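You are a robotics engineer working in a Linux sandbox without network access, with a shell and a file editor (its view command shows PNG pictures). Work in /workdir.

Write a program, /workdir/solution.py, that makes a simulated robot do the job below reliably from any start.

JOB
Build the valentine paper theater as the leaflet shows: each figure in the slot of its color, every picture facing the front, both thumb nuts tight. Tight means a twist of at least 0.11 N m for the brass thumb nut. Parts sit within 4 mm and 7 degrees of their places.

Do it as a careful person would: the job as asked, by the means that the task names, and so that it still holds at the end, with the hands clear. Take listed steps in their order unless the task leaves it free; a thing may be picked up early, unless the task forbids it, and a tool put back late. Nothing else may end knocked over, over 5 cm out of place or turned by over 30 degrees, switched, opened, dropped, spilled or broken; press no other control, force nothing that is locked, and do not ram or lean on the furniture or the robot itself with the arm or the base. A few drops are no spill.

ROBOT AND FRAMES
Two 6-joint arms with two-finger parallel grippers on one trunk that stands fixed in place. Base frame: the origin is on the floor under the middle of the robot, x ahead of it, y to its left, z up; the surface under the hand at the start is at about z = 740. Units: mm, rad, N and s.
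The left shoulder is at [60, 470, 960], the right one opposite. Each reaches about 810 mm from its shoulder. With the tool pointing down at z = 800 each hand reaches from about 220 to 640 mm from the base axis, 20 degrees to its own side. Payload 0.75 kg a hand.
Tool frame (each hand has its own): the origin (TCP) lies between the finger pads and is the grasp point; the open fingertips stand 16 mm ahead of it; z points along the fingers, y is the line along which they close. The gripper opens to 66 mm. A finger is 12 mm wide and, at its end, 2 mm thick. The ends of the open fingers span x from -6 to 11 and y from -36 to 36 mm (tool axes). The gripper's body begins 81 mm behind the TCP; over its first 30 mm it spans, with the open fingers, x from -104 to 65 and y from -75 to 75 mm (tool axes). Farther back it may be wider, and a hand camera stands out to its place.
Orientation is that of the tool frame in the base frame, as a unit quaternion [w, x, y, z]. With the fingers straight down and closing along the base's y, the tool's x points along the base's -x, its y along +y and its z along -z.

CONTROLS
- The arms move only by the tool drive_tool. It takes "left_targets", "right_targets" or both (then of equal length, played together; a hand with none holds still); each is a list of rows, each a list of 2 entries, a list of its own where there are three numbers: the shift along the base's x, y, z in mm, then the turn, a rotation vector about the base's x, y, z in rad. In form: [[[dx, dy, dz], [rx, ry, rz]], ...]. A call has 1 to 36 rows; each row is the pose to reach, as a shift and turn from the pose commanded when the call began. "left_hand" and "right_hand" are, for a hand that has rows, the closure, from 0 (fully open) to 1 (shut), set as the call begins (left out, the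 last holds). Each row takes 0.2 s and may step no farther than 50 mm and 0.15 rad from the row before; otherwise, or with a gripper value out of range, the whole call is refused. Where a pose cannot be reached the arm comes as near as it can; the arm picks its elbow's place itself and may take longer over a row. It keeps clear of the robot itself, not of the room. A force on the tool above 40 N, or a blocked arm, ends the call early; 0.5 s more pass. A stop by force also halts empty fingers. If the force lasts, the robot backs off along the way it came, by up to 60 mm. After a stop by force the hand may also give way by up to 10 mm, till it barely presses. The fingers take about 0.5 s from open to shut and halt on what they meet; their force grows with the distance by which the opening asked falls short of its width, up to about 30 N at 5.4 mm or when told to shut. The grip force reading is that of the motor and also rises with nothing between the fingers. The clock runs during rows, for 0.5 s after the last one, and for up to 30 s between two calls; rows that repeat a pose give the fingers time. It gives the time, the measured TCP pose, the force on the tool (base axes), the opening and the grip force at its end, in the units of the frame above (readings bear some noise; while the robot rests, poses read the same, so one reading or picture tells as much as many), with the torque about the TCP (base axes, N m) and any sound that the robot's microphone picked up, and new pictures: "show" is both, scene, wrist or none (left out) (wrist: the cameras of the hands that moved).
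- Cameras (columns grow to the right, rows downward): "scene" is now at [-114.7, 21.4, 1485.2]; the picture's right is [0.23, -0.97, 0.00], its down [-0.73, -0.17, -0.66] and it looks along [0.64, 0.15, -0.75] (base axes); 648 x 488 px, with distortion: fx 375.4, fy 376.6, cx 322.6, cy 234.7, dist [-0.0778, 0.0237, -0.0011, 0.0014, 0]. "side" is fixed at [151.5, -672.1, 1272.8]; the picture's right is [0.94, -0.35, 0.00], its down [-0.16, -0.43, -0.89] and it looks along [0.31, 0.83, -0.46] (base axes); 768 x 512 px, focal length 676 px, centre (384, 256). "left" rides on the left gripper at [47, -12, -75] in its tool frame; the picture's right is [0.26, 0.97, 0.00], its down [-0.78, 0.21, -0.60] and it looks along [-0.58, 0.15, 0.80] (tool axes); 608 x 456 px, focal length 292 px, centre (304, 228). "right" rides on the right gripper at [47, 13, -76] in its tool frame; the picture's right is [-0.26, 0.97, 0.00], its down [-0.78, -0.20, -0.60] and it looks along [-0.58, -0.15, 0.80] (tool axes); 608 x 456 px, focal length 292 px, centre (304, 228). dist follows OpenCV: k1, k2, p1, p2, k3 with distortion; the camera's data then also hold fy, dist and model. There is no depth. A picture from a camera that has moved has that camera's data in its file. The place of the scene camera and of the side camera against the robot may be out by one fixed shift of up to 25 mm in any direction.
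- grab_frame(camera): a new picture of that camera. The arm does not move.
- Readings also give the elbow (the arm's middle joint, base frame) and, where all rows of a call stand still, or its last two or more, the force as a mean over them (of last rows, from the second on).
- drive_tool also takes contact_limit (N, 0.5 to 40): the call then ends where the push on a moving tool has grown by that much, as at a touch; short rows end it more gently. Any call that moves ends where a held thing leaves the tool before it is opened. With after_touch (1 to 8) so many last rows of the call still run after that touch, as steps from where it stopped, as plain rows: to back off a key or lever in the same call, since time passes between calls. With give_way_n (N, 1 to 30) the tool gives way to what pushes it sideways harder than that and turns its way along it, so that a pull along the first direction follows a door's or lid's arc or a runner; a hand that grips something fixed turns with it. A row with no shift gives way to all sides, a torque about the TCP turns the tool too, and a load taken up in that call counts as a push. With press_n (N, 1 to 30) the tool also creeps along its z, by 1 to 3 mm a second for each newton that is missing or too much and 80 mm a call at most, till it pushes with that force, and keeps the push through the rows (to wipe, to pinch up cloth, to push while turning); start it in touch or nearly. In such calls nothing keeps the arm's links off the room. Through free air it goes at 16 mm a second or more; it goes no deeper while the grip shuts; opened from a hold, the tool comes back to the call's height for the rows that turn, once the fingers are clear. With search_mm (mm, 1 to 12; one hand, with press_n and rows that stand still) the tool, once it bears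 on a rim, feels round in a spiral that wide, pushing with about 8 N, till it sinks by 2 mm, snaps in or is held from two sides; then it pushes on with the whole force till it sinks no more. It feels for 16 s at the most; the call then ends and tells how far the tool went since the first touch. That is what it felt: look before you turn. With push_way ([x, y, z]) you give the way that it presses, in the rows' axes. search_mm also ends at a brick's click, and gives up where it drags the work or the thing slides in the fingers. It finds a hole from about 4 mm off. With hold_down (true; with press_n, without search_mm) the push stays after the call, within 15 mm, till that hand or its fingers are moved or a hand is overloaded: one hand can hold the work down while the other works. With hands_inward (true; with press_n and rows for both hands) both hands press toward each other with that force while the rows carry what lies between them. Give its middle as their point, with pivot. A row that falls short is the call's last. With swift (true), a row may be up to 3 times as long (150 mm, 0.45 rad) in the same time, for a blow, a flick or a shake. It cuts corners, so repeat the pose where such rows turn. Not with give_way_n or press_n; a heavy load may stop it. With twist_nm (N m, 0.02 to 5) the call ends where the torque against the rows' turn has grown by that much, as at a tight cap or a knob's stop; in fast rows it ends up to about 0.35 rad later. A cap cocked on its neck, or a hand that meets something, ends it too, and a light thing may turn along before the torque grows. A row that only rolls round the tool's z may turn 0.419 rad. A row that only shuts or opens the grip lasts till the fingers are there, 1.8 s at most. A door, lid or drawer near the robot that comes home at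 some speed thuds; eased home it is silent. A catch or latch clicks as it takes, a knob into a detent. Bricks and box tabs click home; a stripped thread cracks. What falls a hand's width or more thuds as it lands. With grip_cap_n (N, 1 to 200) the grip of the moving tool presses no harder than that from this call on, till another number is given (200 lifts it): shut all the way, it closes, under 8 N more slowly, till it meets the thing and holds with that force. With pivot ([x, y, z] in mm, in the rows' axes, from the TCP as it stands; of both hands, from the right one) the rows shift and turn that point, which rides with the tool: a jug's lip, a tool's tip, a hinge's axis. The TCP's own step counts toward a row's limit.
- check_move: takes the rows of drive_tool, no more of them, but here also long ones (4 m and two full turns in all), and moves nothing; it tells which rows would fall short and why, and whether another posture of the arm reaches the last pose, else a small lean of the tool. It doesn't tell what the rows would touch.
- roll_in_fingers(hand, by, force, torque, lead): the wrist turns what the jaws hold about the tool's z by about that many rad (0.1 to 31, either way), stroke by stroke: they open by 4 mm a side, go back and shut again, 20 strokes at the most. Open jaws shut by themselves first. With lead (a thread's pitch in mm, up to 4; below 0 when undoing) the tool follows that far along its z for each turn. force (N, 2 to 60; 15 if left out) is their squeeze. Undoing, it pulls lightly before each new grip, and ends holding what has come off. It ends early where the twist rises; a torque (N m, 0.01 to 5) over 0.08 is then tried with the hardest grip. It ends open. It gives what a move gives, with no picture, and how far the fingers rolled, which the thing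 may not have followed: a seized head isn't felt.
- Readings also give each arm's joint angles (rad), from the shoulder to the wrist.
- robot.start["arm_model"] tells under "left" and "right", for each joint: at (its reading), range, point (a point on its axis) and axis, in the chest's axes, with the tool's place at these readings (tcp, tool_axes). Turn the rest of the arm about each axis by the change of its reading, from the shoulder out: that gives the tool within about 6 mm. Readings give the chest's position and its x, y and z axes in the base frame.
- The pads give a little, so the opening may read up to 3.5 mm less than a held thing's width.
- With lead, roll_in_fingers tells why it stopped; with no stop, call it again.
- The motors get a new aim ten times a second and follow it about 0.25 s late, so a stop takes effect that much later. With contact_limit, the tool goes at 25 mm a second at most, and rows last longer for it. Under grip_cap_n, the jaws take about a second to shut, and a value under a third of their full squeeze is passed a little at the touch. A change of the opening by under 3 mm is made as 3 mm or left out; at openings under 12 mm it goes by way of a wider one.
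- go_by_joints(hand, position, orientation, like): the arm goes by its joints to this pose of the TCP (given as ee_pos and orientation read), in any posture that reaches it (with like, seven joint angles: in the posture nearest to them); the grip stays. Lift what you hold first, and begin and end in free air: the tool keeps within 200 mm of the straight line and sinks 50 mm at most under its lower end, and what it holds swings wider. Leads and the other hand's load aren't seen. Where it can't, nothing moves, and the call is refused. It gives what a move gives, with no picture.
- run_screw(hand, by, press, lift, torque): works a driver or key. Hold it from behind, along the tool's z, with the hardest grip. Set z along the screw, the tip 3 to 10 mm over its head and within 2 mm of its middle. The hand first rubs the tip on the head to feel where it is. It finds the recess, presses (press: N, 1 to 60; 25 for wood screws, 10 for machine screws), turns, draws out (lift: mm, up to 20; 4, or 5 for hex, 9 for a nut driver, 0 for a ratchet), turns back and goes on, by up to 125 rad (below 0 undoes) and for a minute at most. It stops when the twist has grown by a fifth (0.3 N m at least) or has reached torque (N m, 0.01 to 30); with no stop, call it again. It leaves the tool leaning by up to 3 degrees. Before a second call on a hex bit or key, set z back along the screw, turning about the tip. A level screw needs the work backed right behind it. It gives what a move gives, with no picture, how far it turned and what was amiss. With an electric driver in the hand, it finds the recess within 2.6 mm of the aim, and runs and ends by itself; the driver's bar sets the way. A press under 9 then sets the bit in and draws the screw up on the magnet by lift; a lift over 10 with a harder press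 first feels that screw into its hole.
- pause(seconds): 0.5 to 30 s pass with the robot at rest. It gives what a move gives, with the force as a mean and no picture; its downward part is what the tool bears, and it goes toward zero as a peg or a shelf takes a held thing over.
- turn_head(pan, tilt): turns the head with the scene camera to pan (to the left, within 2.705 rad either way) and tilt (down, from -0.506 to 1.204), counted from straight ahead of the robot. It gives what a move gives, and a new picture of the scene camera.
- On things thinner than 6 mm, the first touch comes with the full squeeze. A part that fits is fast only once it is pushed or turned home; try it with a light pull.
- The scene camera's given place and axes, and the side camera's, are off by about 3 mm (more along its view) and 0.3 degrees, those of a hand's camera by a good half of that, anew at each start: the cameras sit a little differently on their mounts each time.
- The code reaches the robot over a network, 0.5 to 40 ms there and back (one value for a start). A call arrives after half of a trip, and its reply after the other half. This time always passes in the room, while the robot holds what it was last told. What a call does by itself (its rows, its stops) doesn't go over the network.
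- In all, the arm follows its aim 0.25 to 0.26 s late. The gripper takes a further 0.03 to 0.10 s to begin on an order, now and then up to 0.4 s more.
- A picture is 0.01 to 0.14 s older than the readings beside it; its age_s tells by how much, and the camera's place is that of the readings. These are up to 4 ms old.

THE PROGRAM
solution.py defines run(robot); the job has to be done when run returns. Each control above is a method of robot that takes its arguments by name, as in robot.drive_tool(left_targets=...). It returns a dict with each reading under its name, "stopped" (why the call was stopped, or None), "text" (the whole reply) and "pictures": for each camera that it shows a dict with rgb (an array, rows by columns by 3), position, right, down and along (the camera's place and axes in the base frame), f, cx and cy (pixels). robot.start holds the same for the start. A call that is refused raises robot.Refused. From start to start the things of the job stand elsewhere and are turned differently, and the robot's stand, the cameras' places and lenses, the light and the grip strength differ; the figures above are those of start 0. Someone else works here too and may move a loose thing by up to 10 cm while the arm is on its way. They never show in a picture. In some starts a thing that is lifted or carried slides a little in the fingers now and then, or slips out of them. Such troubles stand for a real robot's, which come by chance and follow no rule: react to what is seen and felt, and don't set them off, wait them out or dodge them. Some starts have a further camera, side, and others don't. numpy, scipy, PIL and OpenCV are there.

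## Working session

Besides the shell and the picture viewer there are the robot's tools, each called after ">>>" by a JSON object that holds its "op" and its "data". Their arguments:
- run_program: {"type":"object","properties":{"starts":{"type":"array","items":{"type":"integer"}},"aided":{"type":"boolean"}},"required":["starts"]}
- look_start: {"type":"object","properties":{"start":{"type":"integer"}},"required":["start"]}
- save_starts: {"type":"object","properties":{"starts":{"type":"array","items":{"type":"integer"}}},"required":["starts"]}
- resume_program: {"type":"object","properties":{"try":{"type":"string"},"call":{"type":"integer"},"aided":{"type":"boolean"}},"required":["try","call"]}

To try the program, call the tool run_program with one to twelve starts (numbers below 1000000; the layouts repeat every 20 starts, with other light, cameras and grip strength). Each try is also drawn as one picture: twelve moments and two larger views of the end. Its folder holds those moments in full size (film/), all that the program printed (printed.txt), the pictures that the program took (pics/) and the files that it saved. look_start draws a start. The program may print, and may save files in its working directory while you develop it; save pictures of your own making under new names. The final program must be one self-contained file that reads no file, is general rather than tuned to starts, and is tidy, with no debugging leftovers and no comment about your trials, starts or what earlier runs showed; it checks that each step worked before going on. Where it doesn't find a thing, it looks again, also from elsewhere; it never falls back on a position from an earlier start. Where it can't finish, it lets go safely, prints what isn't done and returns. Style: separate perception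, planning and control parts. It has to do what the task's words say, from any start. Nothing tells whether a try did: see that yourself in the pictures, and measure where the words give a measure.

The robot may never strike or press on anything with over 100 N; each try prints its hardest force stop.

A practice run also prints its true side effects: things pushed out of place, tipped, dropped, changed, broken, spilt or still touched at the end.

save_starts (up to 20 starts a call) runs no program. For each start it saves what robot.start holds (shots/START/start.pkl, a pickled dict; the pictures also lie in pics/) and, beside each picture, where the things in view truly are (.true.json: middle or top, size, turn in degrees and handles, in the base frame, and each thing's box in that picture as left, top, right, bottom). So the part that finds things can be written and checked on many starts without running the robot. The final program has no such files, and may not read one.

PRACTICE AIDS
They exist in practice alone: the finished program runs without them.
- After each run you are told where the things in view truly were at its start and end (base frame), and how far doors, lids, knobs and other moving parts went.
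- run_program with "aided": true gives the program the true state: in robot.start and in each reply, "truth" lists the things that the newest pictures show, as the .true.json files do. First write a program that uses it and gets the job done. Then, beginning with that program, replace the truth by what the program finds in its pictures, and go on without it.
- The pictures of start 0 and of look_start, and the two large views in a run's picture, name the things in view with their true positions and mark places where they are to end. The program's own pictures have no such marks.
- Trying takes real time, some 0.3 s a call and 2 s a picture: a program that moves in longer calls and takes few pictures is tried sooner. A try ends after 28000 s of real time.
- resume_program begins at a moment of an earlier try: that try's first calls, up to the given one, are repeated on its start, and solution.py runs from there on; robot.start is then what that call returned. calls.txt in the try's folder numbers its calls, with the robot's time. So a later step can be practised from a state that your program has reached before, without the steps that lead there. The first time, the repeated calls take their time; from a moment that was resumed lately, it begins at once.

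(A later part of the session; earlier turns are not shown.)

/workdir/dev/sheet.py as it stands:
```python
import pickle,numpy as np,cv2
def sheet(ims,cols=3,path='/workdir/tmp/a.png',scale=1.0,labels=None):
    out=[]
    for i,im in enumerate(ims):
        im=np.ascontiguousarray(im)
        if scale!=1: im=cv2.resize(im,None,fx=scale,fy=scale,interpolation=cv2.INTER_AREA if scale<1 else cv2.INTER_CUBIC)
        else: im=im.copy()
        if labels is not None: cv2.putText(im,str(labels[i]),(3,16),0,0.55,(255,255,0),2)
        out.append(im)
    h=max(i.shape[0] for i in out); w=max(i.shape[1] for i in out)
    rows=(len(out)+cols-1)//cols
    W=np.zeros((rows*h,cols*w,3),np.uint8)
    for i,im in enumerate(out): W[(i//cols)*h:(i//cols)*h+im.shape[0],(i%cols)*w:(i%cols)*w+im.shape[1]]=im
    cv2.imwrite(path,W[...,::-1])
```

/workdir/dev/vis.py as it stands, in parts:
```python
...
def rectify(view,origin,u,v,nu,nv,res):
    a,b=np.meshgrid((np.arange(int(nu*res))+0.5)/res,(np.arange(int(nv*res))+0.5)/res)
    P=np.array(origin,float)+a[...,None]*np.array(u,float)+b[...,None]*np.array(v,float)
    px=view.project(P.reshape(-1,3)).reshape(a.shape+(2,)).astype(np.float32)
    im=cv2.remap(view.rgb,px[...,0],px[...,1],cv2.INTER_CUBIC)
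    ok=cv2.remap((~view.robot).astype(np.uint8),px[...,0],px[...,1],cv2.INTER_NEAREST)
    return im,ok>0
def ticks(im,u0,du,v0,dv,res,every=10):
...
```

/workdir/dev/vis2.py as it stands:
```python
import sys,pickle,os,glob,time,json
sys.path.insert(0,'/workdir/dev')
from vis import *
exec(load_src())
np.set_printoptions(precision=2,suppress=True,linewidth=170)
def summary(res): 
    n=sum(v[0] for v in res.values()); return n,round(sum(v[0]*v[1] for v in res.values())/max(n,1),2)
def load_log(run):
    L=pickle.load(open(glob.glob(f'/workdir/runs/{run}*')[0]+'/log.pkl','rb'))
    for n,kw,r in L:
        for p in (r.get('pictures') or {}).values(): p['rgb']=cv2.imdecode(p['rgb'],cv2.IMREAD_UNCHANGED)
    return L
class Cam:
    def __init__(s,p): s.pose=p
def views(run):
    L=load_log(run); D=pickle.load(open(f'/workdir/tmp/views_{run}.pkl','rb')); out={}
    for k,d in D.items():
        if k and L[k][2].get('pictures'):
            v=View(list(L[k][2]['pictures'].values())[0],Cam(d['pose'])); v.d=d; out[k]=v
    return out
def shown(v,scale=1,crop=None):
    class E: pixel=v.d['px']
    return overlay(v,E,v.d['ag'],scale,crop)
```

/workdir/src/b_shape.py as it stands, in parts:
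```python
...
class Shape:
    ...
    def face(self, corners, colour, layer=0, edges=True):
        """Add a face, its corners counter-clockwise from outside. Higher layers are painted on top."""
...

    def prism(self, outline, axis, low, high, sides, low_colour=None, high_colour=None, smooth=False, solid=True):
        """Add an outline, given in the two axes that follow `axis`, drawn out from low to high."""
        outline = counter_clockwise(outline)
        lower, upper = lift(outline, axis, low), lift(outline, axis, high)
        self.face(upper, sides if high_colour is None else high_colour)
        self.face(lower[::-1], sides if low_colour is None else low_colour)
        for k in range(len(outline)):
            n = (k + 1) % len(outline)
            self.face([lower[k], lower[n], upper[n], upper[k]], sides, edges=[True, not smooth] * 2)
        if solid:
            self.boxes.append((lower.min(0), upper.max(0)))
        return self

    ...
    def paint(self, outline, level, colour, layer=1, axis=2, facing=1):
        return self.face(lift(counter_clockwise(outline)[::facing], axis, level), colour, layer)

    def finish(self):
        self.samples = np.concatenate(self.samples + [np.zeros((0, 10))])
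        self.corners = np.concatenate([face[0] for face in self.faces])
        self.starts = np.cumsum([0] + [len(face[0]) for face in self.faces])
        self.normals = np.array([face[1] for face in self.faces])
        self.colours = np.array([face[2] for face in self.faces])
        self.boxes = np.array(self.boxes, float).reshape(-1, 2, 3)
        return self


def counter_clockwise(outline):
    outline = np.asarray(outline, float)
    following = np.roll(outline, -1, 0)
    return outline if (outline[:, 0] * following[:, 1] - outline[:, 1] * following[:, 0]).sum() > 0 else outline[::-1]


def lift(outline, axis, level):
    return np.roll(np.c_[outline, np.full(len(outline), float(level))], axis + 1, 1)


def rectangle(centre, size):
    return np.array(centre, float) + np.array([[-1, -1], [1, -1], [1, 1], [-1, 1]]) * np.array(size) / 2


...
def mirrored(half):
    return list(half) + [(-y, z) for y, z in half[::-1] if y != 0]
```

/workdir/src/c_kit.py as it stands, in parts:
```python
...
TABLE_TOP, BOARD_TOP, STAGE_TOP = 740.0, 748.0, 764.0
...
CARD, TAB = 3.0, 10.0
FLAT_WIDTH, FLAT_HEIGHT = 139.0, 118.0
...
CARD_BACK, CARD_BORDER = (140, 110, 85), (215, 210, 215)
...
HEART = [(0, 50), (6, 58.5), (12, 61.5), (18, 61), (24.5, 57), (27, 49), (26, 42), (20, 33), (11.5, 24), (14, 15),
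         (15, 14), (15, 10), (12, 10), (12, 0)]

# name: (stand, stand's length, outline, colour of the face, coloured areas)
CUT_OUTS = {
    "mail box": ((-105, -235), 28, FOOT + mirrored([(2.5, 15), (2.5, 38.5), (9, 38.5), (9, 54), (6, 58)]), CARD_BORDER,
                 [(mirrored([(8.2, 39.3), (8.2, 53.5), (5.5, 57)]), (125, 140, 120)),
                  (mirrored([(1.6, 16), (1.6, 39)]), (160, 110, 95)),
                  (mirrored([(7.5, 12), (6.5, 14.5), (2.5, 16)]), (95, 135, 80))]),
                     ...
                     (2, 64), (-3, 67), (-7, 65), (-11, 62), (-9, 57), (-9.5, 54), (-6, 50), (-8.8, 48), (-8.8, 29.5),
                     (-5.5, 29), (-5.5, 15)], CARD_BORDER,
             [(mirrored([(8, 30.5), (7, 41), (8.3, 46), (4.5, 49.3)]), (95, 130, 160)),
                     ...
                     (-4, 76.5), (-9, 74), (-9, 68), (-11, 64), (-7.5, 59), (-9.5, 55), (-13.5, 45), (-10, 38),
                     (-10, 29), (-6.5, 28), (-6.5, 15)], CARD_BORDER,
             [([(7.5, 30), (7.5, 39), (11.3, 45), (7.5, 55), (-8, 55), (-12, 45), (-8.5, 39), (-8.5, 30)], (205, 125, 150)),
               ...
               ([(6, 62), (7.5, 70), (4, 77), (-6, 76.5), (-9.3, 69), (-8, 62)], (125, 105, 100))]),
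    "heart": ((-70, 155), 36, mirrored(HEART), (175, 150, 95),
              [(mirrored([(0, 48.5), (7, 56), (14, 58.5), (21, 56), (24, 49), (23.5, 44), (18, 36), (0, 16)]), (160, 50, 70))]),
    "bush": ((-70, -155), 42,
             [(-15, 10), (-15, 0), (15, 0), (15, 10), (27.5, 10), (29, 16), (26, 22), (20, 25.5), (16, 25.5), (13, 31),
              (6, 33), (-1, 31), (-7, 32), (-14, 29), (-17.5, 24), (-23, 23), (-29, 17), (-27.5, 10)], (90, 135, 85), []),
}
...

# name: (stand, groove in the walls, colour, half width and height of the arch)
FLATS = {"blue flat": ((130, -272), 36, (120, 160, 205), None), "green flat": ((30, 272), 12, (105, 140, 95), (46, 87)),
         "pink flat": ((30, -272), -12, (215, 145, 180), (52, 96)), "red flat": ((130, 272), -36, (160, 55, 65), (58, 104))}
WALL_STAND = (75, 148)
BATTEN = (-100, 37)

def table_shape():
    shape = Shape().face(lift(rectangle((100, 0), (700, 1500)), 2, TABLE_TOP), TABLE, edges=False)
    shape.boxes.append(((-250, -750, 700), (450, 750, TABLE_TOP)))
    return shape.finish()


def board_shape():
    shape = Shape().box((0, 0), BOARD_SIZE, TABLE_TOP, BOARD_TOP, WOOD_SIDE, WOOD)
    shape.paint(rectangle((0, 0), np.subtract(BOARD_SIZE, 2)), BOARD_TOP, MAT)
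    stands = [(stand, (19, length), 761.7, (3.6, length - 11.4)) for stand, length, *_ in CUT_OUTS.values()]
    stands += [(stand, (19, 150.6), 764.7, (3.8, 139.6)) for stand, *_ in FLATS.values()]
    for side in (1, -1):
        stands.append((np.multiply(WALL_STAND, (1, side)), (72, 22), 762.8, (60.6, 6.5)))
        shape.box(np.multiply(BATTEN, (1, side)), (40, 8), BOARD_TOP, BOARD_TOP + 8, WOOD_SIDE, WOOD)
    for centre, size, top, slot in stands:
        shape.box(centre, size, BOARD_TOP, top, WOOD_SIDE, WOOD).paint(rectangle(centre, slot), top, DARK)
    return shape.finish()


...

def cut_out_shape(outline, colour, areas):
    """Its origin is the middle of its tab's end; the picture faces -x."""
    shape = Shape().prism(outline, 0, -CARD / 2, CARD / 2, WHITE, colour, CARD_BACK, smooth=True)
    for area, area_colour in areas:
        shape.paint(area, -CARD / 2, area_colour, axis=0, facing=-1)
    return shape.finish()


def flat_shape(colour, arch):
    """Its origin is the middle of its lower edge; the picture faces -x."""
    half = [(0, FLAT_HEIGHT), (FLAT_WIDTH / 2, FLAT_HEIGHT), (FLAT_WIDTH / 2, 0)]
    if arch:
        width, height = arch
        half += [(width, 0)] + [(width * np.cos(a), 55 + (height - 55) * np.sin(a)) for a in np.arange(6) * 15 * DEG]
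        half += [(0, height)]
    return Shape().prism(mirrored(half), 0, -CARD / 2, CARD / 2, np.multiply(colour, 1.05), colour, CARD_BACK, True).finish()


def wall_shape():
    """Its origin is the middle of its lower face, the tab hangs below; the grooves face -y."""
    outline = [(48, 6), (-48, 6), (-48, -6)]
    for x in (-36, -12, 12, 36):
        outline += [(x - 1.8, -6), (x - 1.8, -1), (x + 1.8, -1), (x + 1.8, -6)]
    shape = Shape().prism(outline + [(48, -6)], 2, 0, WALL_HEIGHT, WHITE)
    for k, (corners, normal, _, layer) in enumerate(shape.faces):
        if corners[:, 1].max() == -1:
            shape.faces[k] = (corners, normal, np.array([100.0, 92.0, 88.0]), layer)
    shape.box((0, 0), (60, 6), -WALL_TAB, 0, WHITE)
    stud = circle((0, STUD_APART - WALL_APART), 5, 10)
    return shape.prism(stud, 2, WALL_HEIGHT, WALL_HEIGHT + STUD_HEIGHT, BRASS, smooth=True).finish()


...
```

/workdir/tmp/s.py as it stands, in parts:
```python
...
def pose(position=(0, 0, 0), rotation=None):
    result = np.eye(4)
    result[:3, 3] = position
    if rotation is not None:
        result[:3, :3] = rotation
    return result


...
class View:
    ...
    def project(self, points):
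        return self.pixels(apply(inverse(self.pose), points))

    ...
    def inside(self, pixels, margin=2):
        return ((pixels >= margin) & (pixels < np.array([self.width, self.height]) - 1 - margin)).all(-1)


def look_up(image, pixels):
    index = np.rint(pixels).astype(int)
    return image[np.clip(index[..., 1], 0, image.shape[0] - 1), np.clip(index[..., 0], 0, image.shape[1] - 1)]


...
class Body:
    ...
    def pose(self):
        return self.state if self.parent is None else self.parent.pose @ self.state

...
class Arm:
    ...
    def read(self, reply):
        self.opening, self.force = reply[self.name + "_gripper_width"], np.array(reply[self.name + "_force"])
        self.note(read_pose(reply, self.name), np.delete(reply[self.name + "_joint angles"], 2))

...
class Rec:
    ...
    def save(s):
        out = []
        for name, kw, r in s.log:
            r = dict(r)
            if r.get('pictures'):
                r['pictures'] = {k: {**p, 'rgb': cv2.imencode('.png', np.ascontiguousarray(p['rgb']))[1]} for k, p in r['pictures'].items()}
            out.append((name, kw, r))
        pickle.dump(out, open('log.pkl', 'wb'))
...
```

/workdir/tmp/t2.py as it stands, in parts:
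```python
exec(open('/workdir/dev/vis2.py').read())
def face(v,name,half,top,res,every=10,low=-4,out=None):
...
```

```bash
cd /workdir; for f in e9 e10 e11 e12 e13 e14 e15; do echo "# $f"; cat dev/$f.py; done; cat dev/vis.py; ls runs; ls shots/0 shots/0/pics
```

```text
# e9
def pick(w,h,part,grip,width,top):
    a=h.arm; G=lambda: part.pose@grip
    h.open_to(width); h.travel(shifted(G(),(0,0,top))); part.loosen(0.2,0.5); say(part.name,total(h.look()))
    h.glide(G(),pace=10); e=h.settle(G()); h.look()
    r=h.open_to(0); part.loosen(0.3,(1,1,0.5)); res=h.look()[part]
    part.hand_to(a); say('closed',e,a.opening,r[h.name+'_grip_force'],a.force,res,rel(part,a.pose@inverse(grip)))
    h.glide(shifted(h.aim,(0,0,25)),pace=6,free=False); part.loosen((0.5,0.5,0.5),(1,1,1),a.pose); say('lifted',h.look()[part],rel(part,a.pose@inverse(grip)),a.opening)
def peck(w,h,o,part,mouth,depth,normal,release,watch=15):
    a=h.arm; at=lambda x,y,z: mouth()@pose((x,y,z))@inverse(part.state)
    h.travel(at(0,0,12))
    T=viewpoint(w,o.arm,apply(mouth(),(0,0,watch)),np.concatenate([hand_points(a,at(0,0,z),20) for z in(-depth,12,60)]),normal); o.travel(T)
    def both(tag,k=1):
        part.loosen(np.array((0.3,0.1,0.3))*k,np.array((0.3,1,0.3))*k,a.pose); w.stage.loosen((.5,.5,0),(0,0,.3)); r1=h.look(); r2=o.look()
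        say(tag,rel(part,mouth()),'F',a.force,'ag',np.round(r1[part],2),np.round(r2[part],2),'st',w.stage.pose[:2,3],'grip',rel(part,a.pose@inverse(release))[:])
    both('above',3); off=np.zeros(2)
    h.glide(at(0,0,5),pace=5); off-=0.6*rel(part,mouth())[:2]
    for k in range(25):
        if k: h.glide(shifted(h.aim,(0,0,10)),at(*off,4),at(*off,-4),pace=3,free=False)
        else: h.glide(at(*off,-4),pace=3,free=False)
        e=rel(part,mouth()); say('  peck',off,e,a.force)
        if e[2]<-1.2: break
        off-=0.6*e[:2]
        if k%5==4: both('again')
    h.glide(at(*off,-depth-4),pace=3,free=False); both('home')
    return off
def let_go(w,h,o,part,seat,width):
    a=h.arm; h.glide(shifted(h.aim,(0,0,3)),free=False); h.open_to(width); part.hand_to(w.stage); part.loosen(0.5,2); w.stage.loosen((.5,.5,0),(0,0,.3))
    h.glide(shifted(h.aim,(0,0,45)),pace=8,free=False); r1=h.look(); r2=o.look(); say('left',rel(part,seat()),r1[part],r2[part])
def experiment(robot):
    w,H=boot(robot); h=H['right']; a=h.arm
    for k in H.values():
        k.travel(pose((-60,k.side*150,960),from_front(25))); k.look(); k.travel(pose((-40,k.side*100,950),from_side(k.side,35))); k.look(); k.park()
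    for name,z in (('mail box',47),('lamb',42),('bear',45),('puppy',52)):
        part=w.parts[name]; s=np.sign(part.pose[1,3]); h,o=(H['left'],H['right'])[::int(s)]
        o.park(); grip=grip_at((0,0,z),from_side(s,32)); pick(w,h,part,grip,19,45)
        mouth=lambda: w.stage.pose@pose((*FIGURE_SLOTS[name][0],0))
        peck(w,h,o,part,mouth,10,EX,grip); let_go(w,h,o,part,lambda: mouth()@pose((0,0,-10)),16)
    for k in H.values(): k.park()
    checkpoint('figures',w,H)
    for name,s in SIDES.items():
        part=w.parts[name+' wall']; h,o=(H['left'],H['right'])[::int(s)]
        o.park(); grip=inverse(wall_pose(s,0,0,0))@grip_at((0,0,108),from_front(25)); pick(w,h,part,grip,30,50)
        mouth=lambda: w.stage.pose@wall_pose(s,4,71,12)
        peck(w,h,o,part,mouth,12,EY,grip); let_go(w,h,o,part,lambda: mouth()@pose((0,0,-12)),28)
    for k in H.values(): k.park()
    checkpoint('walls',w,H)
# e10
def experiment(robot):
    w,H=restore(robot,'012','figures')
    for name,s in SIDES.items():
        part=w.parts[name+' wall']; h,o=(H['left'],H['right'])[::int(s)]
        o.park(); grip=inverse(wall_pose(s,0,0,0))@grip_at((0,0,108),from_front(25)); pick(w,h,part,grip,30,50)
        mouth=lambda: w.stage.pose@wall_pose(s,4,71,12)
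        peck(w,h,o,part,mouth,12,EY,grip); let_go(w,h,o,part,lambda: mouth()@pose((0,0,-12)),28)
    for k in H.values(): k.park()
    checkpoint('walls',w,H)
# e11
def experiment(robot):
    w,H=restore(robot,'013','walls')
    do_flat(w,H,'blue flat',38,1,0); do_flat(w,H,'green flat',38,1,0); do_flat(w,H,'pink flat',30,1,20); do_flat(w,H,'red flat',30,0,0)
    for k in H.values(): k.park()
    checkpoint('flats',w,H)
# e12
def experiment(robot):
    w,H=restore(robot,'015','flats')
    for n in FLATS: w.parts[n].put(w.stage,pose((4+FLATS[n][1],0,0)),0.3,0.2)
    part=w.parts['roof']; part.put(None,pose((-100,0,756)),(3,3,.3),(.3,.3,3)); w.unplaced.discard(part)
    h,o=H['right'],H['left']; a=h.arm; o.open_to(66)
    grip=grip_at((0,0,17.5),from_side(-1,25)); pick(w,h,part,grip,30,45)
    mouth=lambda: stud_mouth(w)
    peck(w,h,o,part,mouth,17,unit((1,0,1)),grip,0); let_go(w,h,o,part,lambda: mouth()@pose((0,0,-17)),28)
    for k in H.values(): k.park()
    checkpoint('roof',w,H)
    part=w.parts['right nut']; part.put(None,pose((277-410,-194+27,748)),(3,3,0),0); w.unplaced.discard(part)
    grip=grip_at((0,0,10.2),from_front(0)); pick(w,h,part,grip,40,45)
    mouth=lambda: pose(apply(w.parts['right wall'].pose,(0,2.5,137)))
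    at=lambda x,y,z: mouth()@pose((x,y,z))@inverse(part.state)
    h.travel(at(0,0,15))
    T=viewpoint(w,o.arm,apply(mouth(),(0,0,0)),np.concatenate([hand_points(a,at(0,0,z),30) for z in(-10,12,60)]),EX); o.travel(T)
    def both(tag,k=1):
        part.loosen(np.array((0.3,0.1,0.3))*k,np.array((0.2,1,0.2))*k,a.pose); w.stage.loosen((.5,.5,0),(0,0,.3)); r1=h.look(); r2=o.look()
        say(tag,rel(part,mouth()),'F',a.force,'ag',np.round(r1[part],2),np.round(r2[part],2),'st',w.stage.pose[:2,3],'grip',rel(part,a.pose@inverse(grip))[:])
    both('above',3); h.glide(at(0,0,6),pace=5); both('near')
    off=-0.6*rel(part,mouth())[:2]
    h.glide(at(*off,-6),pace=3,free=False); both('on')
    checkpoint('nut',w,H)
    say(truth('nut'))
# e13
def nutsay(tag,r,h):
    t=[t for t in r.get('truth',[]) if ('nut' in t['name'] and t['centre'][2]>850) or 'stage' in t['name'] or 'roof' in t['name']]
    say(tag,h.arm.pose[:3,3],'F',h.arm.force,'Tz',round(float(np.dot(r[h.name+'_ft_torque'],h.arm.reading[:3,2])),3),'lag6',round((h.aimed-h.arm.joints)[5],3),h.arm.opening,r['stopped'],[(x['centre'],x['yaw'],x['tilt'],x['foot_top_z'][0]) for x in t])
def experiment(robot):
    w,H=restore(robot,'016','nut'); h,o=H['right'],H['left']; a=h.arm
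    top=apply(w.parts['right wall'].pose,(0,2.5,138))
    T=grip_at(top+(0,0,10.2),from_front(0))
    h.glide(shifted(h.aim,(0,0,10)),shifted(T,(0,0,6)),pace=4); h.settle(shifted(T,(0,0,6)),0.7)
    r=h.glide(shifted(T,(0,0,-5)),pace=3,free=False,show='wrist'); nutsay('pressed',r,h)
    z=-4
    at=lambda ang,z: turned(shifted(T,(0,0,z)),-EZ*ang*DEG,top)
    r=h.glide(at(60,z),pace=30,free=False,show='wrist'); nutsay('turned',r,h)
    for k in range(16):
        h.open_to(36); h.glide(at(-20,z+2),at(-100,z+2),pace=40); h.settle(at(-100,z+2),1.0)
        r=h.open_to(0,show='wrist'); nutsay('closed',r,h)
        for ang in(-20,60):
            r=h.glide(turned(h.aim,-EZ*80*DEG,top),pace=30,free=False,show='wrist',hold=2); nutsay('   turned',r,h)
        t=[t for t in r['truth'] if 'nut' in t['name'] and t['centre'][2]>850]
        z=t[0]['foot_top_z'][0]-901
# e14
def experiment(robot):
    r=robot.start
    for k in range(17):
        T=read_pose(r,'right'); piv=(T[:3,:3]@PAD).tolist(); ax=T[:3,2]*0+np.array([0,0,-1.])
        r=robot.drive_tool(right_targets=[[[0,0,0],(ax*6*DEG).tolist()]]*2,pivot=piv,show='wrist')
        t=[t for t in r.get('truth',[]) if ('nut' in t['name'] and t['centre'][2]>850) or 'roof' in t['name']]
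        tz=[np.dot(q['right_ft_torque'],T[:3,2]) for q in [r]+[robot.pause(seconds=0.5) for _ in range(3)]]
        say(np.array(tz),r['right_joint angles'][6],r['right_gripper_width'],[(x['centre'],x['yaw'],x['tilt']) for x in t])
    r=robot.drive_tool(right_targets=[[[0,0,0],[0,0,0]]]*4,right_hand=0.4,show='wrist'); say([t for t in r['truth'] if 'nut' in t['name']])
# e15
def experiment(robot):
    w,H=restore(robot,'016','roof')
    h,o=H['right'],H['left']; a=h.arm; part=w.parts['bush']
    grip=pose((0,0,17),from_front(50))@pose((-3,0,-11))
    pick(w,h,part,grip,66,45)
    mouth=lambda: w.stage.pose@pose((*BUSH_SLOT,0))
    say('room',{b.name:round(room(hand_points(a,mouth()@pose((0,0,-10))@grip,64),[b]),1) for b in w.drawn() if b is not part and room(hand_points(a,mouth()@pose((0,0,-10))@grip,64),[b])<15})
    peck(w,h,o,part,mouth,10,EY,grip,8)
    h.glide(shifted(h.aim,(0,0,3)),free=False); h.open_to(66); part.hand_to(w.stage); part.loosen(0.5,2)
    h.glide(shifted(h.aim,(-25,0,30)),pace=8,free=False); say('left',h.look()[part],o.look()[part],rel(part,mouth()))
    h.park(); h,o=o,h; a=h.arm; part=w.parts['heart']
    grip=grip_at((0,8,46),from_side(1,45)@turn(EZ*np.pi)); pick(w,h,part,grip,20,45)
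    mouth=lambda: w.parts['roof'].pose@pose((0,0,20))
    peck(w,h,o,part,mouth,10,EX,grip); let_go(w,h,o,part,lambda: mouth()@pose((0,0,-10)),18)
    for k in H.values(): k.park()
    checkpoint('all',w,H)
    wall=w.parts['left wall']; G=w.stage.pose@pose((-38,71,35),from_front(45))@pose(-PAD)
    say('room',room(hand_points(a,G,24),[b for b in w.drawn() if b is not wall]))
    h.open_to(24); h.travel(shifted(G,(-35,0,20))); h.look(); h.glide(G,pace=6); h.settle(G); h.open_to(0); say(a.opening)
    w.stage.hand_to(a)
    for n in('left wall','right wall','roof'): w.parts[n].hand_to(w.stage)
    for goal in(pose((0,30,764)),pose((20,0,764),turn(EZ*20*DEG))):
        r=h.glide(goal@inverse(w.stage.state),pace=5,free=False); say('dragged',rel(w.stage,goal),a.force,a.opening)
        w.stage.loosen(1,1); say(total(h.look()),total(o.look()),rel(w.stage,goal),truth('stage'))
    h.open_to(24); w.stage.hand_to(None); h.glide(h.aim@pose((0,0,-40)),pace=8); h.look()
import sys,pickle,os
sys.path.insert(0,'/workdir/dev')
from sheet import *
def load_src(names=None):
    import glob
    src=''
    for f in sorted(glob.glob('/workdir/src/*.py')):
        if names is None or os.path.basename(f)[0] in names: src+=open(f).read()
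    return src
def overlay(view,E,agree=None,scale=2,crop=None,flip=True):
    im=cv2.resize(view.rgb,None,fx=scale,fy=scale,interpolation=cv2.INTER_CUBIC)
    for k,p in enumerate(E.pixel):
        q=((p+0.5)*scale-0.5)
        c=(0,255,0) if agree is None or agree[k]>0.5 else (255,0,0)
        cv2.circle(im,(int(q[0]*16),int(q[1]*16)),int(12 if scale<4 else 20),c,-1,cv2.LINE_AA,4)
    if crop: im=im[crop[1]*scale:crop[3]*scale,crop[0]*scale:crop[2]*scale]
    return im[::-1,::-1] if flip else im
def rectify(view,origin,u,v,nu,nv,res):
    a,b=np.meshgrid((np.arange(int(nu*res))+0.5)/res,(np.arange(int(nv*res))+0.5)/res)
    P=np.array(origin,float)+a[...,None]*np.array(u,float)+b[...,None]*np.array(v,float)
    px=view.project(P.reshape(-1,3)).reshape(a.shape+(2,)).astype(np.float32)
    im=cv2.remap(view.rgb,px[...,0],px[...,1],cv2.INTER_CUBIC)
    ok=cv2.remap((~view.robot).astype(np.uint8),px[...,0],px[...,1],cv2.INTER_NEAREST)
    return im,ok>0
def ticks(im,u0,du,v0,dv,res,every=10):
    im=np.ascontiguousarray(im).copy(); H,W=im.shape[:2]
    for val in range(-1000,1000,every):
        x=(val-u0)*du*res-0.5
        if 0<=x<W-1:
            for y in range(0,H,8): im[y,int(round(x))]=(255,255,0)
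            cv2.putText(im,str(val),(int(x)+2,10),0,0.35,(255,255,0),1)
        y=(val-v0)*dv*res-0.5
        if 0<=y<H-1:
            im[int(round(y)),::8]=(255,255,0); cv2.putText(im,str(val),(0,int(y)-2),0,0.35,(255,255,0),1)
    return im
002_start3
003_start18
004_start18
005_start18
005_start38
006_start4
007_start0
007_start10
007_start2
007_start6
008_start8
009_start4
010_start18
011_start18
012_start18
013_start18
014_start18
015_start18
016_start18
017_start18
018_start18
019_start18
020_start18
021_start18
shots/0:
pics
start.pkl

shots/0/pics:
000_left.json
000_left.png
000_left.true.json
000_right.json
000_right.png
000_right.true.json
000_scene.json
000_scene.png
000_scene.true.json
000_side.json
000_side.png
000_side.true.json
```

View /workdir/start0/pics/000_scene.png

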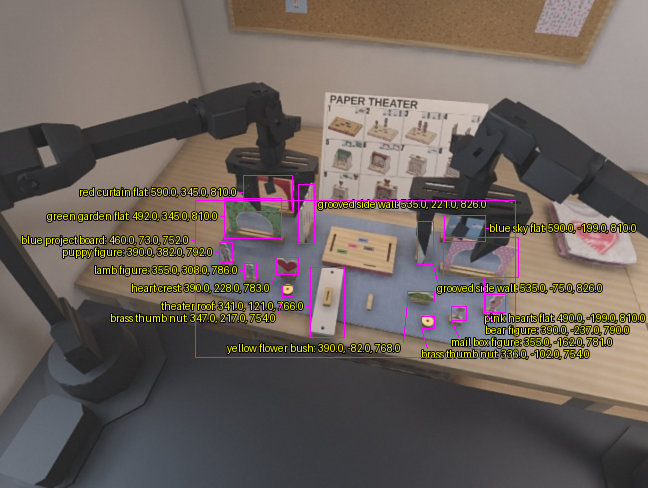

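```bash
cd /workdir; export OMP_NUM_THREADS=1 OPENBLAS_NUM_THREADS=1; cat dev/sheet.py; rm -f tmp/a.png; cat > tmp/t.py <<'E'
exec(open('/workdir/dev/vis2.py').read())
ims=[]
for run in('016','021'):
  V=views(run)
  for k,v in V.items():
    if run=='016' and k<20: continue
    px=v.project(np.array([(-100,37,756),(-100,-37,756)]))
    ok=v.inside(px,20)&~look_up(v.robot,px)
    d=np.linalg.norm(v.pose[:3,3]-(-100,0,756))
    if ok.all() and d<260:
        im,_=rectify(v,(-65,65,756),(0,-1,0),(-1,0,0),130,70,3.5)
        im=ticks(im,65,-1,-65,-1,3.5); cv2.putText(im,f'{run} {k} {v.pose[:3,3].round()}',(5,235),0,0.4,(255,255,255),1); ims.append(im)
print(len(ims))
ims=ims[::max(1,len(ims)//6)][:6]
from PIL import Image
while len(ims)%2: ims.append(ims[0]*0)
Image.fromarray(np.vstack([np.hstack(ims[i:i+2]) for i in range(0,len(ims),2)])).save('tmp/a.png')
E
python3 tmp/t.py
```

```text
import pickle,numpy as np,cv2
def sheet(ims,cols=3,path='/workdir/tmp/a.png',scale=1.0,labels=None):
    out=[]
    for i,im in enumerate(ims):
        im=np.ascontiguousarray(im)
        if scale!=1: im=cv2.resize(im,None,fx=scale,fy=scale,interpolation=cv2.INTER_AREA if scale<1 else cv2.INTER_CUBIC)
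        else: im=im.copy()
        if labels is not None: cv2.putText(im,str(labels[i]),(3,16),0,0.55,(255,255,0),2)
        out.append(im)
    h=max(i.shape[0] for i in out); w=max(i.shape[1] for i in out)
    rows=(len(out)+cols-1)//cols
    W=np.zeros((rows*h,cols*w,3),np.uint8)
    for i,im in enumerate(out): W[(i//cols)*h:(i//cols)*h+im.shape[0],(i%cols)*w:(i%cols)*w+im.shape[1]]=im
    cv2.imwrite(path,W[...,::-1])
0Traceback (most recent call last):
  File "/workdir/tmp/t.py", line 17, in <module>
    Image.fromarray(np.vstack([np.hstack(ims[i:i+2]) for i in range(0,len(ims),2)])).save('tmp/a.png')
                    ~~~~~~~~~^^^^^^^^^^^^^^^^^^^^^^^^^^^^^^^^^^^^^^^^^^^^^^^^^^^^^^
    return _nx.concatenate(arrs, 0, dtype=dtype, casting=casting)
           ~~~~~~~~~~~~~~~^^^^^^^^^^^^^^^^^^^^^^^^^^^^^^^^^^^^^^^
ValueError: need at least one array to concatenate
```

View /workdir/tmp/a.png

```text
The path /workdir/tmp/a.png does not exist. Please provide a valid path.
```

```bash
cd /workdir; export OMP_NUM_THREADS=1 OPENBLAS_NUM_THREADS=1; rm -f tmp/a.png; cat > tmp/t.py <<'E'
exec(open('/workdir/dev/vis2.py').read())
c=[]
for run in('016','021'):
  V=views(run)
  for k,v in V.items():
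    if run=='016' and k<20: continue
    px=v.project(np.array([(-100,37,756),(-100,-37,756)]))
    ok=v.inside(px,20)&~look_up(v.robot,px)
    d=np.linalg.norm(v.pose[:3,3]-(-100,0,756))
    if ok.any():
        im,_=rectify(v,(-65,65,756),(0,-1,0),(-1,0,0),130,70,3.5)
        im=ticks(im,65,-1,-65,-1,3.5); cv2.putText(im,f'{run} {k} {v.pose[:3,3].round()}',(5,235),0,0.4,(255,255,255),1); c.append((d,im))
c.sort(key=lambda t:t[0]); print([round(t[0]) for t in c])
sheet([t[1] for t in c[::max(1,len(c)//8)][:6]],2)
E
python3 tmp/t.py
```

```text
[253, 265, 480, 480]
```

View /workdir/tmp/a.png

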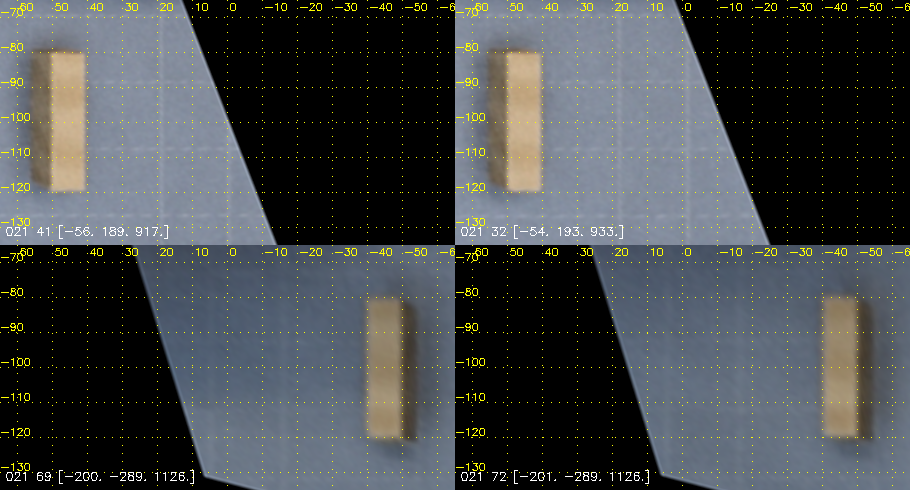

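```bash
cd /workdir; export OMP_NUM_THREADS=1 OPENBLAS_NUM_THREADS=1; python3 - <<'E'
import re
p='src/b_shape.py'; s=open(p).read()
s=s.replace('''    def prism(self, outline, axis, low, high, sides, low_colour=None, high_colour=None, smooth=False, solid=True):
        """Add an outline, given in the two axes that follow `axis`, drawn out from low to high."""
        outline = counter_clockwise(outline)
        lower, upper = lift(outline, axis, low), lift(outline, axis, high)
        self.face(upper, sides if high_colour is None else high_colour)
        self.face(lower[::-1], sides if low_colour is None else low_colour)
''','''    def prism(self, outline, axis, low, high, sides, low_colour=None, high_colour=None, smooth=False):
        """Add an outline, given in the two axes that follow `axis`, drawn out from low to high."""
        outline = counter_clockwise(outline)
        lower, upper = lift(outline, axis, low), lift(outline, axis, high)
        self.face(upper, sides if high_colour is None else high_colour)
        self.face(lower[::-1], sides if low_colour is None else low_colour)
''').replace('''        if solid:
            self.boxes.append((lower.min(0), upper.max(0)))
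''','''        self.boxes.append((lower.min(0), upper.max(0)))
''').replace('''    def finish(self):
        self.samples = np.concatenate(self.samples + [np.zeros((0, 10))])
''','''    def finish(self, sharp=None):
        """`sharp` tells which outline points are known well enough to be fitted."""
        self.samples = np.concatenate(self.samples + [np.zeros((0, 10))])
        if sharp is not None:
            self.samples = self.samples[sharp(self.samples[:, :3])]
''')
open(p,'w').write(s)
p='src/c_kit.py'; s=open(p).read()
s=s.replace('''# name: (stand, stand's length, outline, colour of the face, coloured areas)''','''# name: (stand, stand's length, outline, colour of the face, colour of the tab, coloured areas)''')
s=s.replace('''(6, 58)]), CARD_BORDER,
                 [''','''(6, 58)]),
                 CARD_BORDER, (60, 105, 55),
                 [''')
s=s.replace("(-5.5, 29), (-5.5, 15)], CARD_BORDER,","(-5.5, 29), (-5.5, 15)], CARD_BORDER, (65, 100, 155),")
s=s.replace("(-6.5, 28), (-6.5, 15)], CARD_BORDER,","(-6.5, 28), (-6.5, 15)], CARD_BORDER, (115, 55, 85),")
s=s.replace('''              CARD_BORDER,
              [([(6.5''','''              CARD_BORDER, (75, 70, 80),
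              [([(6.5''')
s=s.replace("mirrored(HEART), (175, 150, 95),","mirrored(HEART), (175, 150, 95), (115, 108, 100),")
s=s.replace('''(20, 25.5), (16, 25.5), (13, 31),
              (6, 33), (-1, 31), (-7, 32), (-14, 29), (-17.5, 24), (-23, 23), (-29, 17), (-27.5, 10)], (90, 135, 85), []),''','''(20, 25.5), (17, 25.5), (13, 31),
              (7.5, 32.5), (0, 29), (-7, 31.5), (-14, 29), (-17, 24), (-23, 23), (-29, 17), (-27.5, 10)],
             (60, 100, 68), (115, 108, 100), []),''')
s=s.replace('''# name: (stand, groove in the walls, colour, half width and height of the arch)
FLATS = {"blue flat": ((130, -272), 36, (120, 160, 205), None), "green flat": ((30, 272), 12, (105, 140, 95), (46, 87)),
         "pink flat": ((30, -272), -12, (215, 145, 180), (52, 96)), "red flat": ((130, 272), -36, (160, 55, 65), (58, 104))}''','''# name: (stand, groove in the walls, colour, half of the window)
FLATS = {"blue flat": ((130, -272), 36, (120, 160, 205), []),
         "green flat": ((30, 272), 12, (105, 140, 95), [(46, 6), (46, 52), (43, 65), (36, 76), (24, 83.5), (0, 86)]),
         "pink flat": ((30, -272), -12, (215, 145, 180), [(51, 6), (51, 55), (44, 78), (35, 86), (18, 93), (0, 95)]),
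         "red flat": ((130, 272), -36, (160, 55, 65), [(57.5, 6), (58.5, 40), (56, 65), (46, 87), (30, 99), (0, 103.5)])}''')
s=s.replace("BATTEN = (-100, 37)","BATTEN = (-100, 45)").replace("(40, 8), BOARD_TOP","(40, 10), BOARD_TOP")
s=s.replace('''    shape.boxes.append(((-250, -750, 700), (450, 750, TABLE_TOP)))
''','''    leaflet = [((190, -320, TABLE_TOP), (450, 320, 850)), ((220, -320, TABLE_TOP), (450, 320, 1050))]
    shape.boxes += [((-250, -750, 700), (450, 750, TABLE_TOP))] + leaflet
''')
s=s.replace('''def cut_out_shape(outline, colour, areas):''','''def cut_out_shape(outline, colour, tab_colour, areas):''')
s=s.replace('''    for area, area_colour in areas:
''','''    tab = [(y, z) for y, z in outline if z == 0]
    for area, area_colour in areas + [(tab + [(y, TAB) for y, _ in tab[::-1]], tab_colour)]:
''')
a=s.index('def flat_shape'); b=s.index('def wall_shape')
s=s[:a]+'''def flat_shape(colour, window):
    """Its origin is the middle of its lower edge; the picture faces -x."""
    half = FLAT_WIDTH / 2
    outline = mirrored([(0, FLAT_HEIGHT), (half, FLAT_HEIGHT), (half, 0)] + ([(0, 0), (0, 6)] + window if window else []))
    shape = Shape().prism(outline, 0, -CARD / 2, CARD / 2, np.multiply(colour, 1.05), colour, CARD_BACK, smooth=True)
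    if not window:
        shape.paint(rectangle((0, 10), (FLAT_WIDTH, 20)), -CARD / 2, (105, 145, 95), axis=0, facing=-1)
    return shape.finish(lambda points: (np.abs(points[:, 1]) > half - 0.1) | (points[:, 2] % FLAT_HEIGHT < 0.1))


'''+s[b:]
open(p,'w').write(s)
E
cat > tmp/t.py <<'E'
exec(open('/workdir/dev/vis2.py').read())
for run,name in(('016','roof'),('021','all')):
    d=pickle.load(open(glob.glob(f'/workdir/runs/{run}*')[0]+f'/{name}.ck','rb'))
    for s in d['state']:
        if s.shape==(27,): print(s[:3],s[3:21].reshape(3,6)*1e3)
print(mirrored([(0, 118), (69.5, 118), (69.5, 0),(0,0),(0,6),(46,6),(0,86)]))
E
python3 tmp/t.py; cat shots/0/pics/000_scene.true.json | head -c 1500
```

```text
[-0.44 -4.09 -0.59] [[ 17.04   9.68 -13.81 -55.     3.61  32.97]
 [ -0.    -0.13   0.01   0.99   1.77  -0.  ]
 [ -0.15   0.28  -0.92  -0.97  -0.95  -0.76]]
[1.08 3.04 0.5 ] [[ 26.13   1.82  -1.32 -92.49  -1.31  52.7 ]
 [ -0.     0.03   0.15   0.65   0.47   0.  ]
 [ -0.07   0.12  -0.57  -0.45  -0.54  -0.21]]
[-0.38 -4.27 -0.55] [[ 16.83  10.54 -14.76 -54.78   3.27  32.63]
 [ -0.    -0.25   0.48   0.71   2.02  -0.  ]
 [ -0.17   0.26  -0.8   -0.89  -0.91  -0.66]]
[1.01 3.22 0.58] [[ 25.54   3.44  -2.8  -91.11  -1.39  51.47]
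 [ -0.    -0.12   0.59   5.48  -1.55   0.  ]
 [ -0.06   0.08  -0.46  -0.38  -0.39  -0.17]]
[(0, 118), (69.5, 118), (69.5, 0), (0, 0), (0, 6), (46, 6), (0, 86), (-46, 6), (-69.5, 0), (-69.5, 118)]
{"time_s": 0.0, "things": [{"name": "grooved side wall", "centre": [535.0, 221.0, 826.0], "size": [12.0, 96.0, 149.0], "yaw": -90.0, "tilt": 0, "foot_top_z": [751.0, 900.0], "box": [298, 184, 314, 243]}, {"name": "grooved side wall", "centre": [535.0, -75.0, 826.0], "size": [12.0, 96.0, 149.0], "yaw": 90.0, "tilt": 0, "foot_top_z": [751.0, 900.0], "box": [417, 221, 433, 264]}, {"name": "blue sky flat", "centre": [590.0, -199.0, 810.0], "size": [139.0, 3.0, 118.0], "yaw": -90.0, "tilt": 0, "foot_top_z": [751.0, 869.0], "box": [444, 215, 485, 241]}, {"name": "green garden flat", "centre": [492.0, 345.0, 810.0], "size": [139.0, 3.0, 118.0], "yaw": -90.0, "tilt": 2, "foot_top_z": [751.0, 869.0], "box": [224, 198, 281, 238]}, {"name": "pink hearts flat", "centre": [490.0, -199.0, 810.0], "size": [139.0, 3.0, 118.0], "yaw": -90.0, "tilt": 0, "foot_top_z": [751.0, 869.0], "box": [443, 237, 518, 277]}, {"name": "red curtain flat", "centre": [590.0, 345.0, 810.0], "size": [139.0, 3.0, 118.0], "yaw": -90.0, "tilt": 0, "foot_top_z": [751.0, 869.0], "box": [243, 175, 292, 211]}, {"name": "bear figure", "centre": [390.0, -237.0, 790.0], "size": [27.0, 3.0, 77.0], "yaw": -90.0, "tilt": 0, "foot_top_z": [752.0, 829.0], "box": [485, 294, 505, 312]}, {"name": "puppy figure", "centre": [390.0, 382.0, 792.0], "size": [26.0, 3.0, 80.0], "yaw": -90.0, "tilt": 0, "foot_top_z": [752.0, 832.0], "box": [219, 242, 232, 262]}, {"name": "lamb figure", "centre": [355.0, 308.0, 786.0], "size": [22.0, 3.0,
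```

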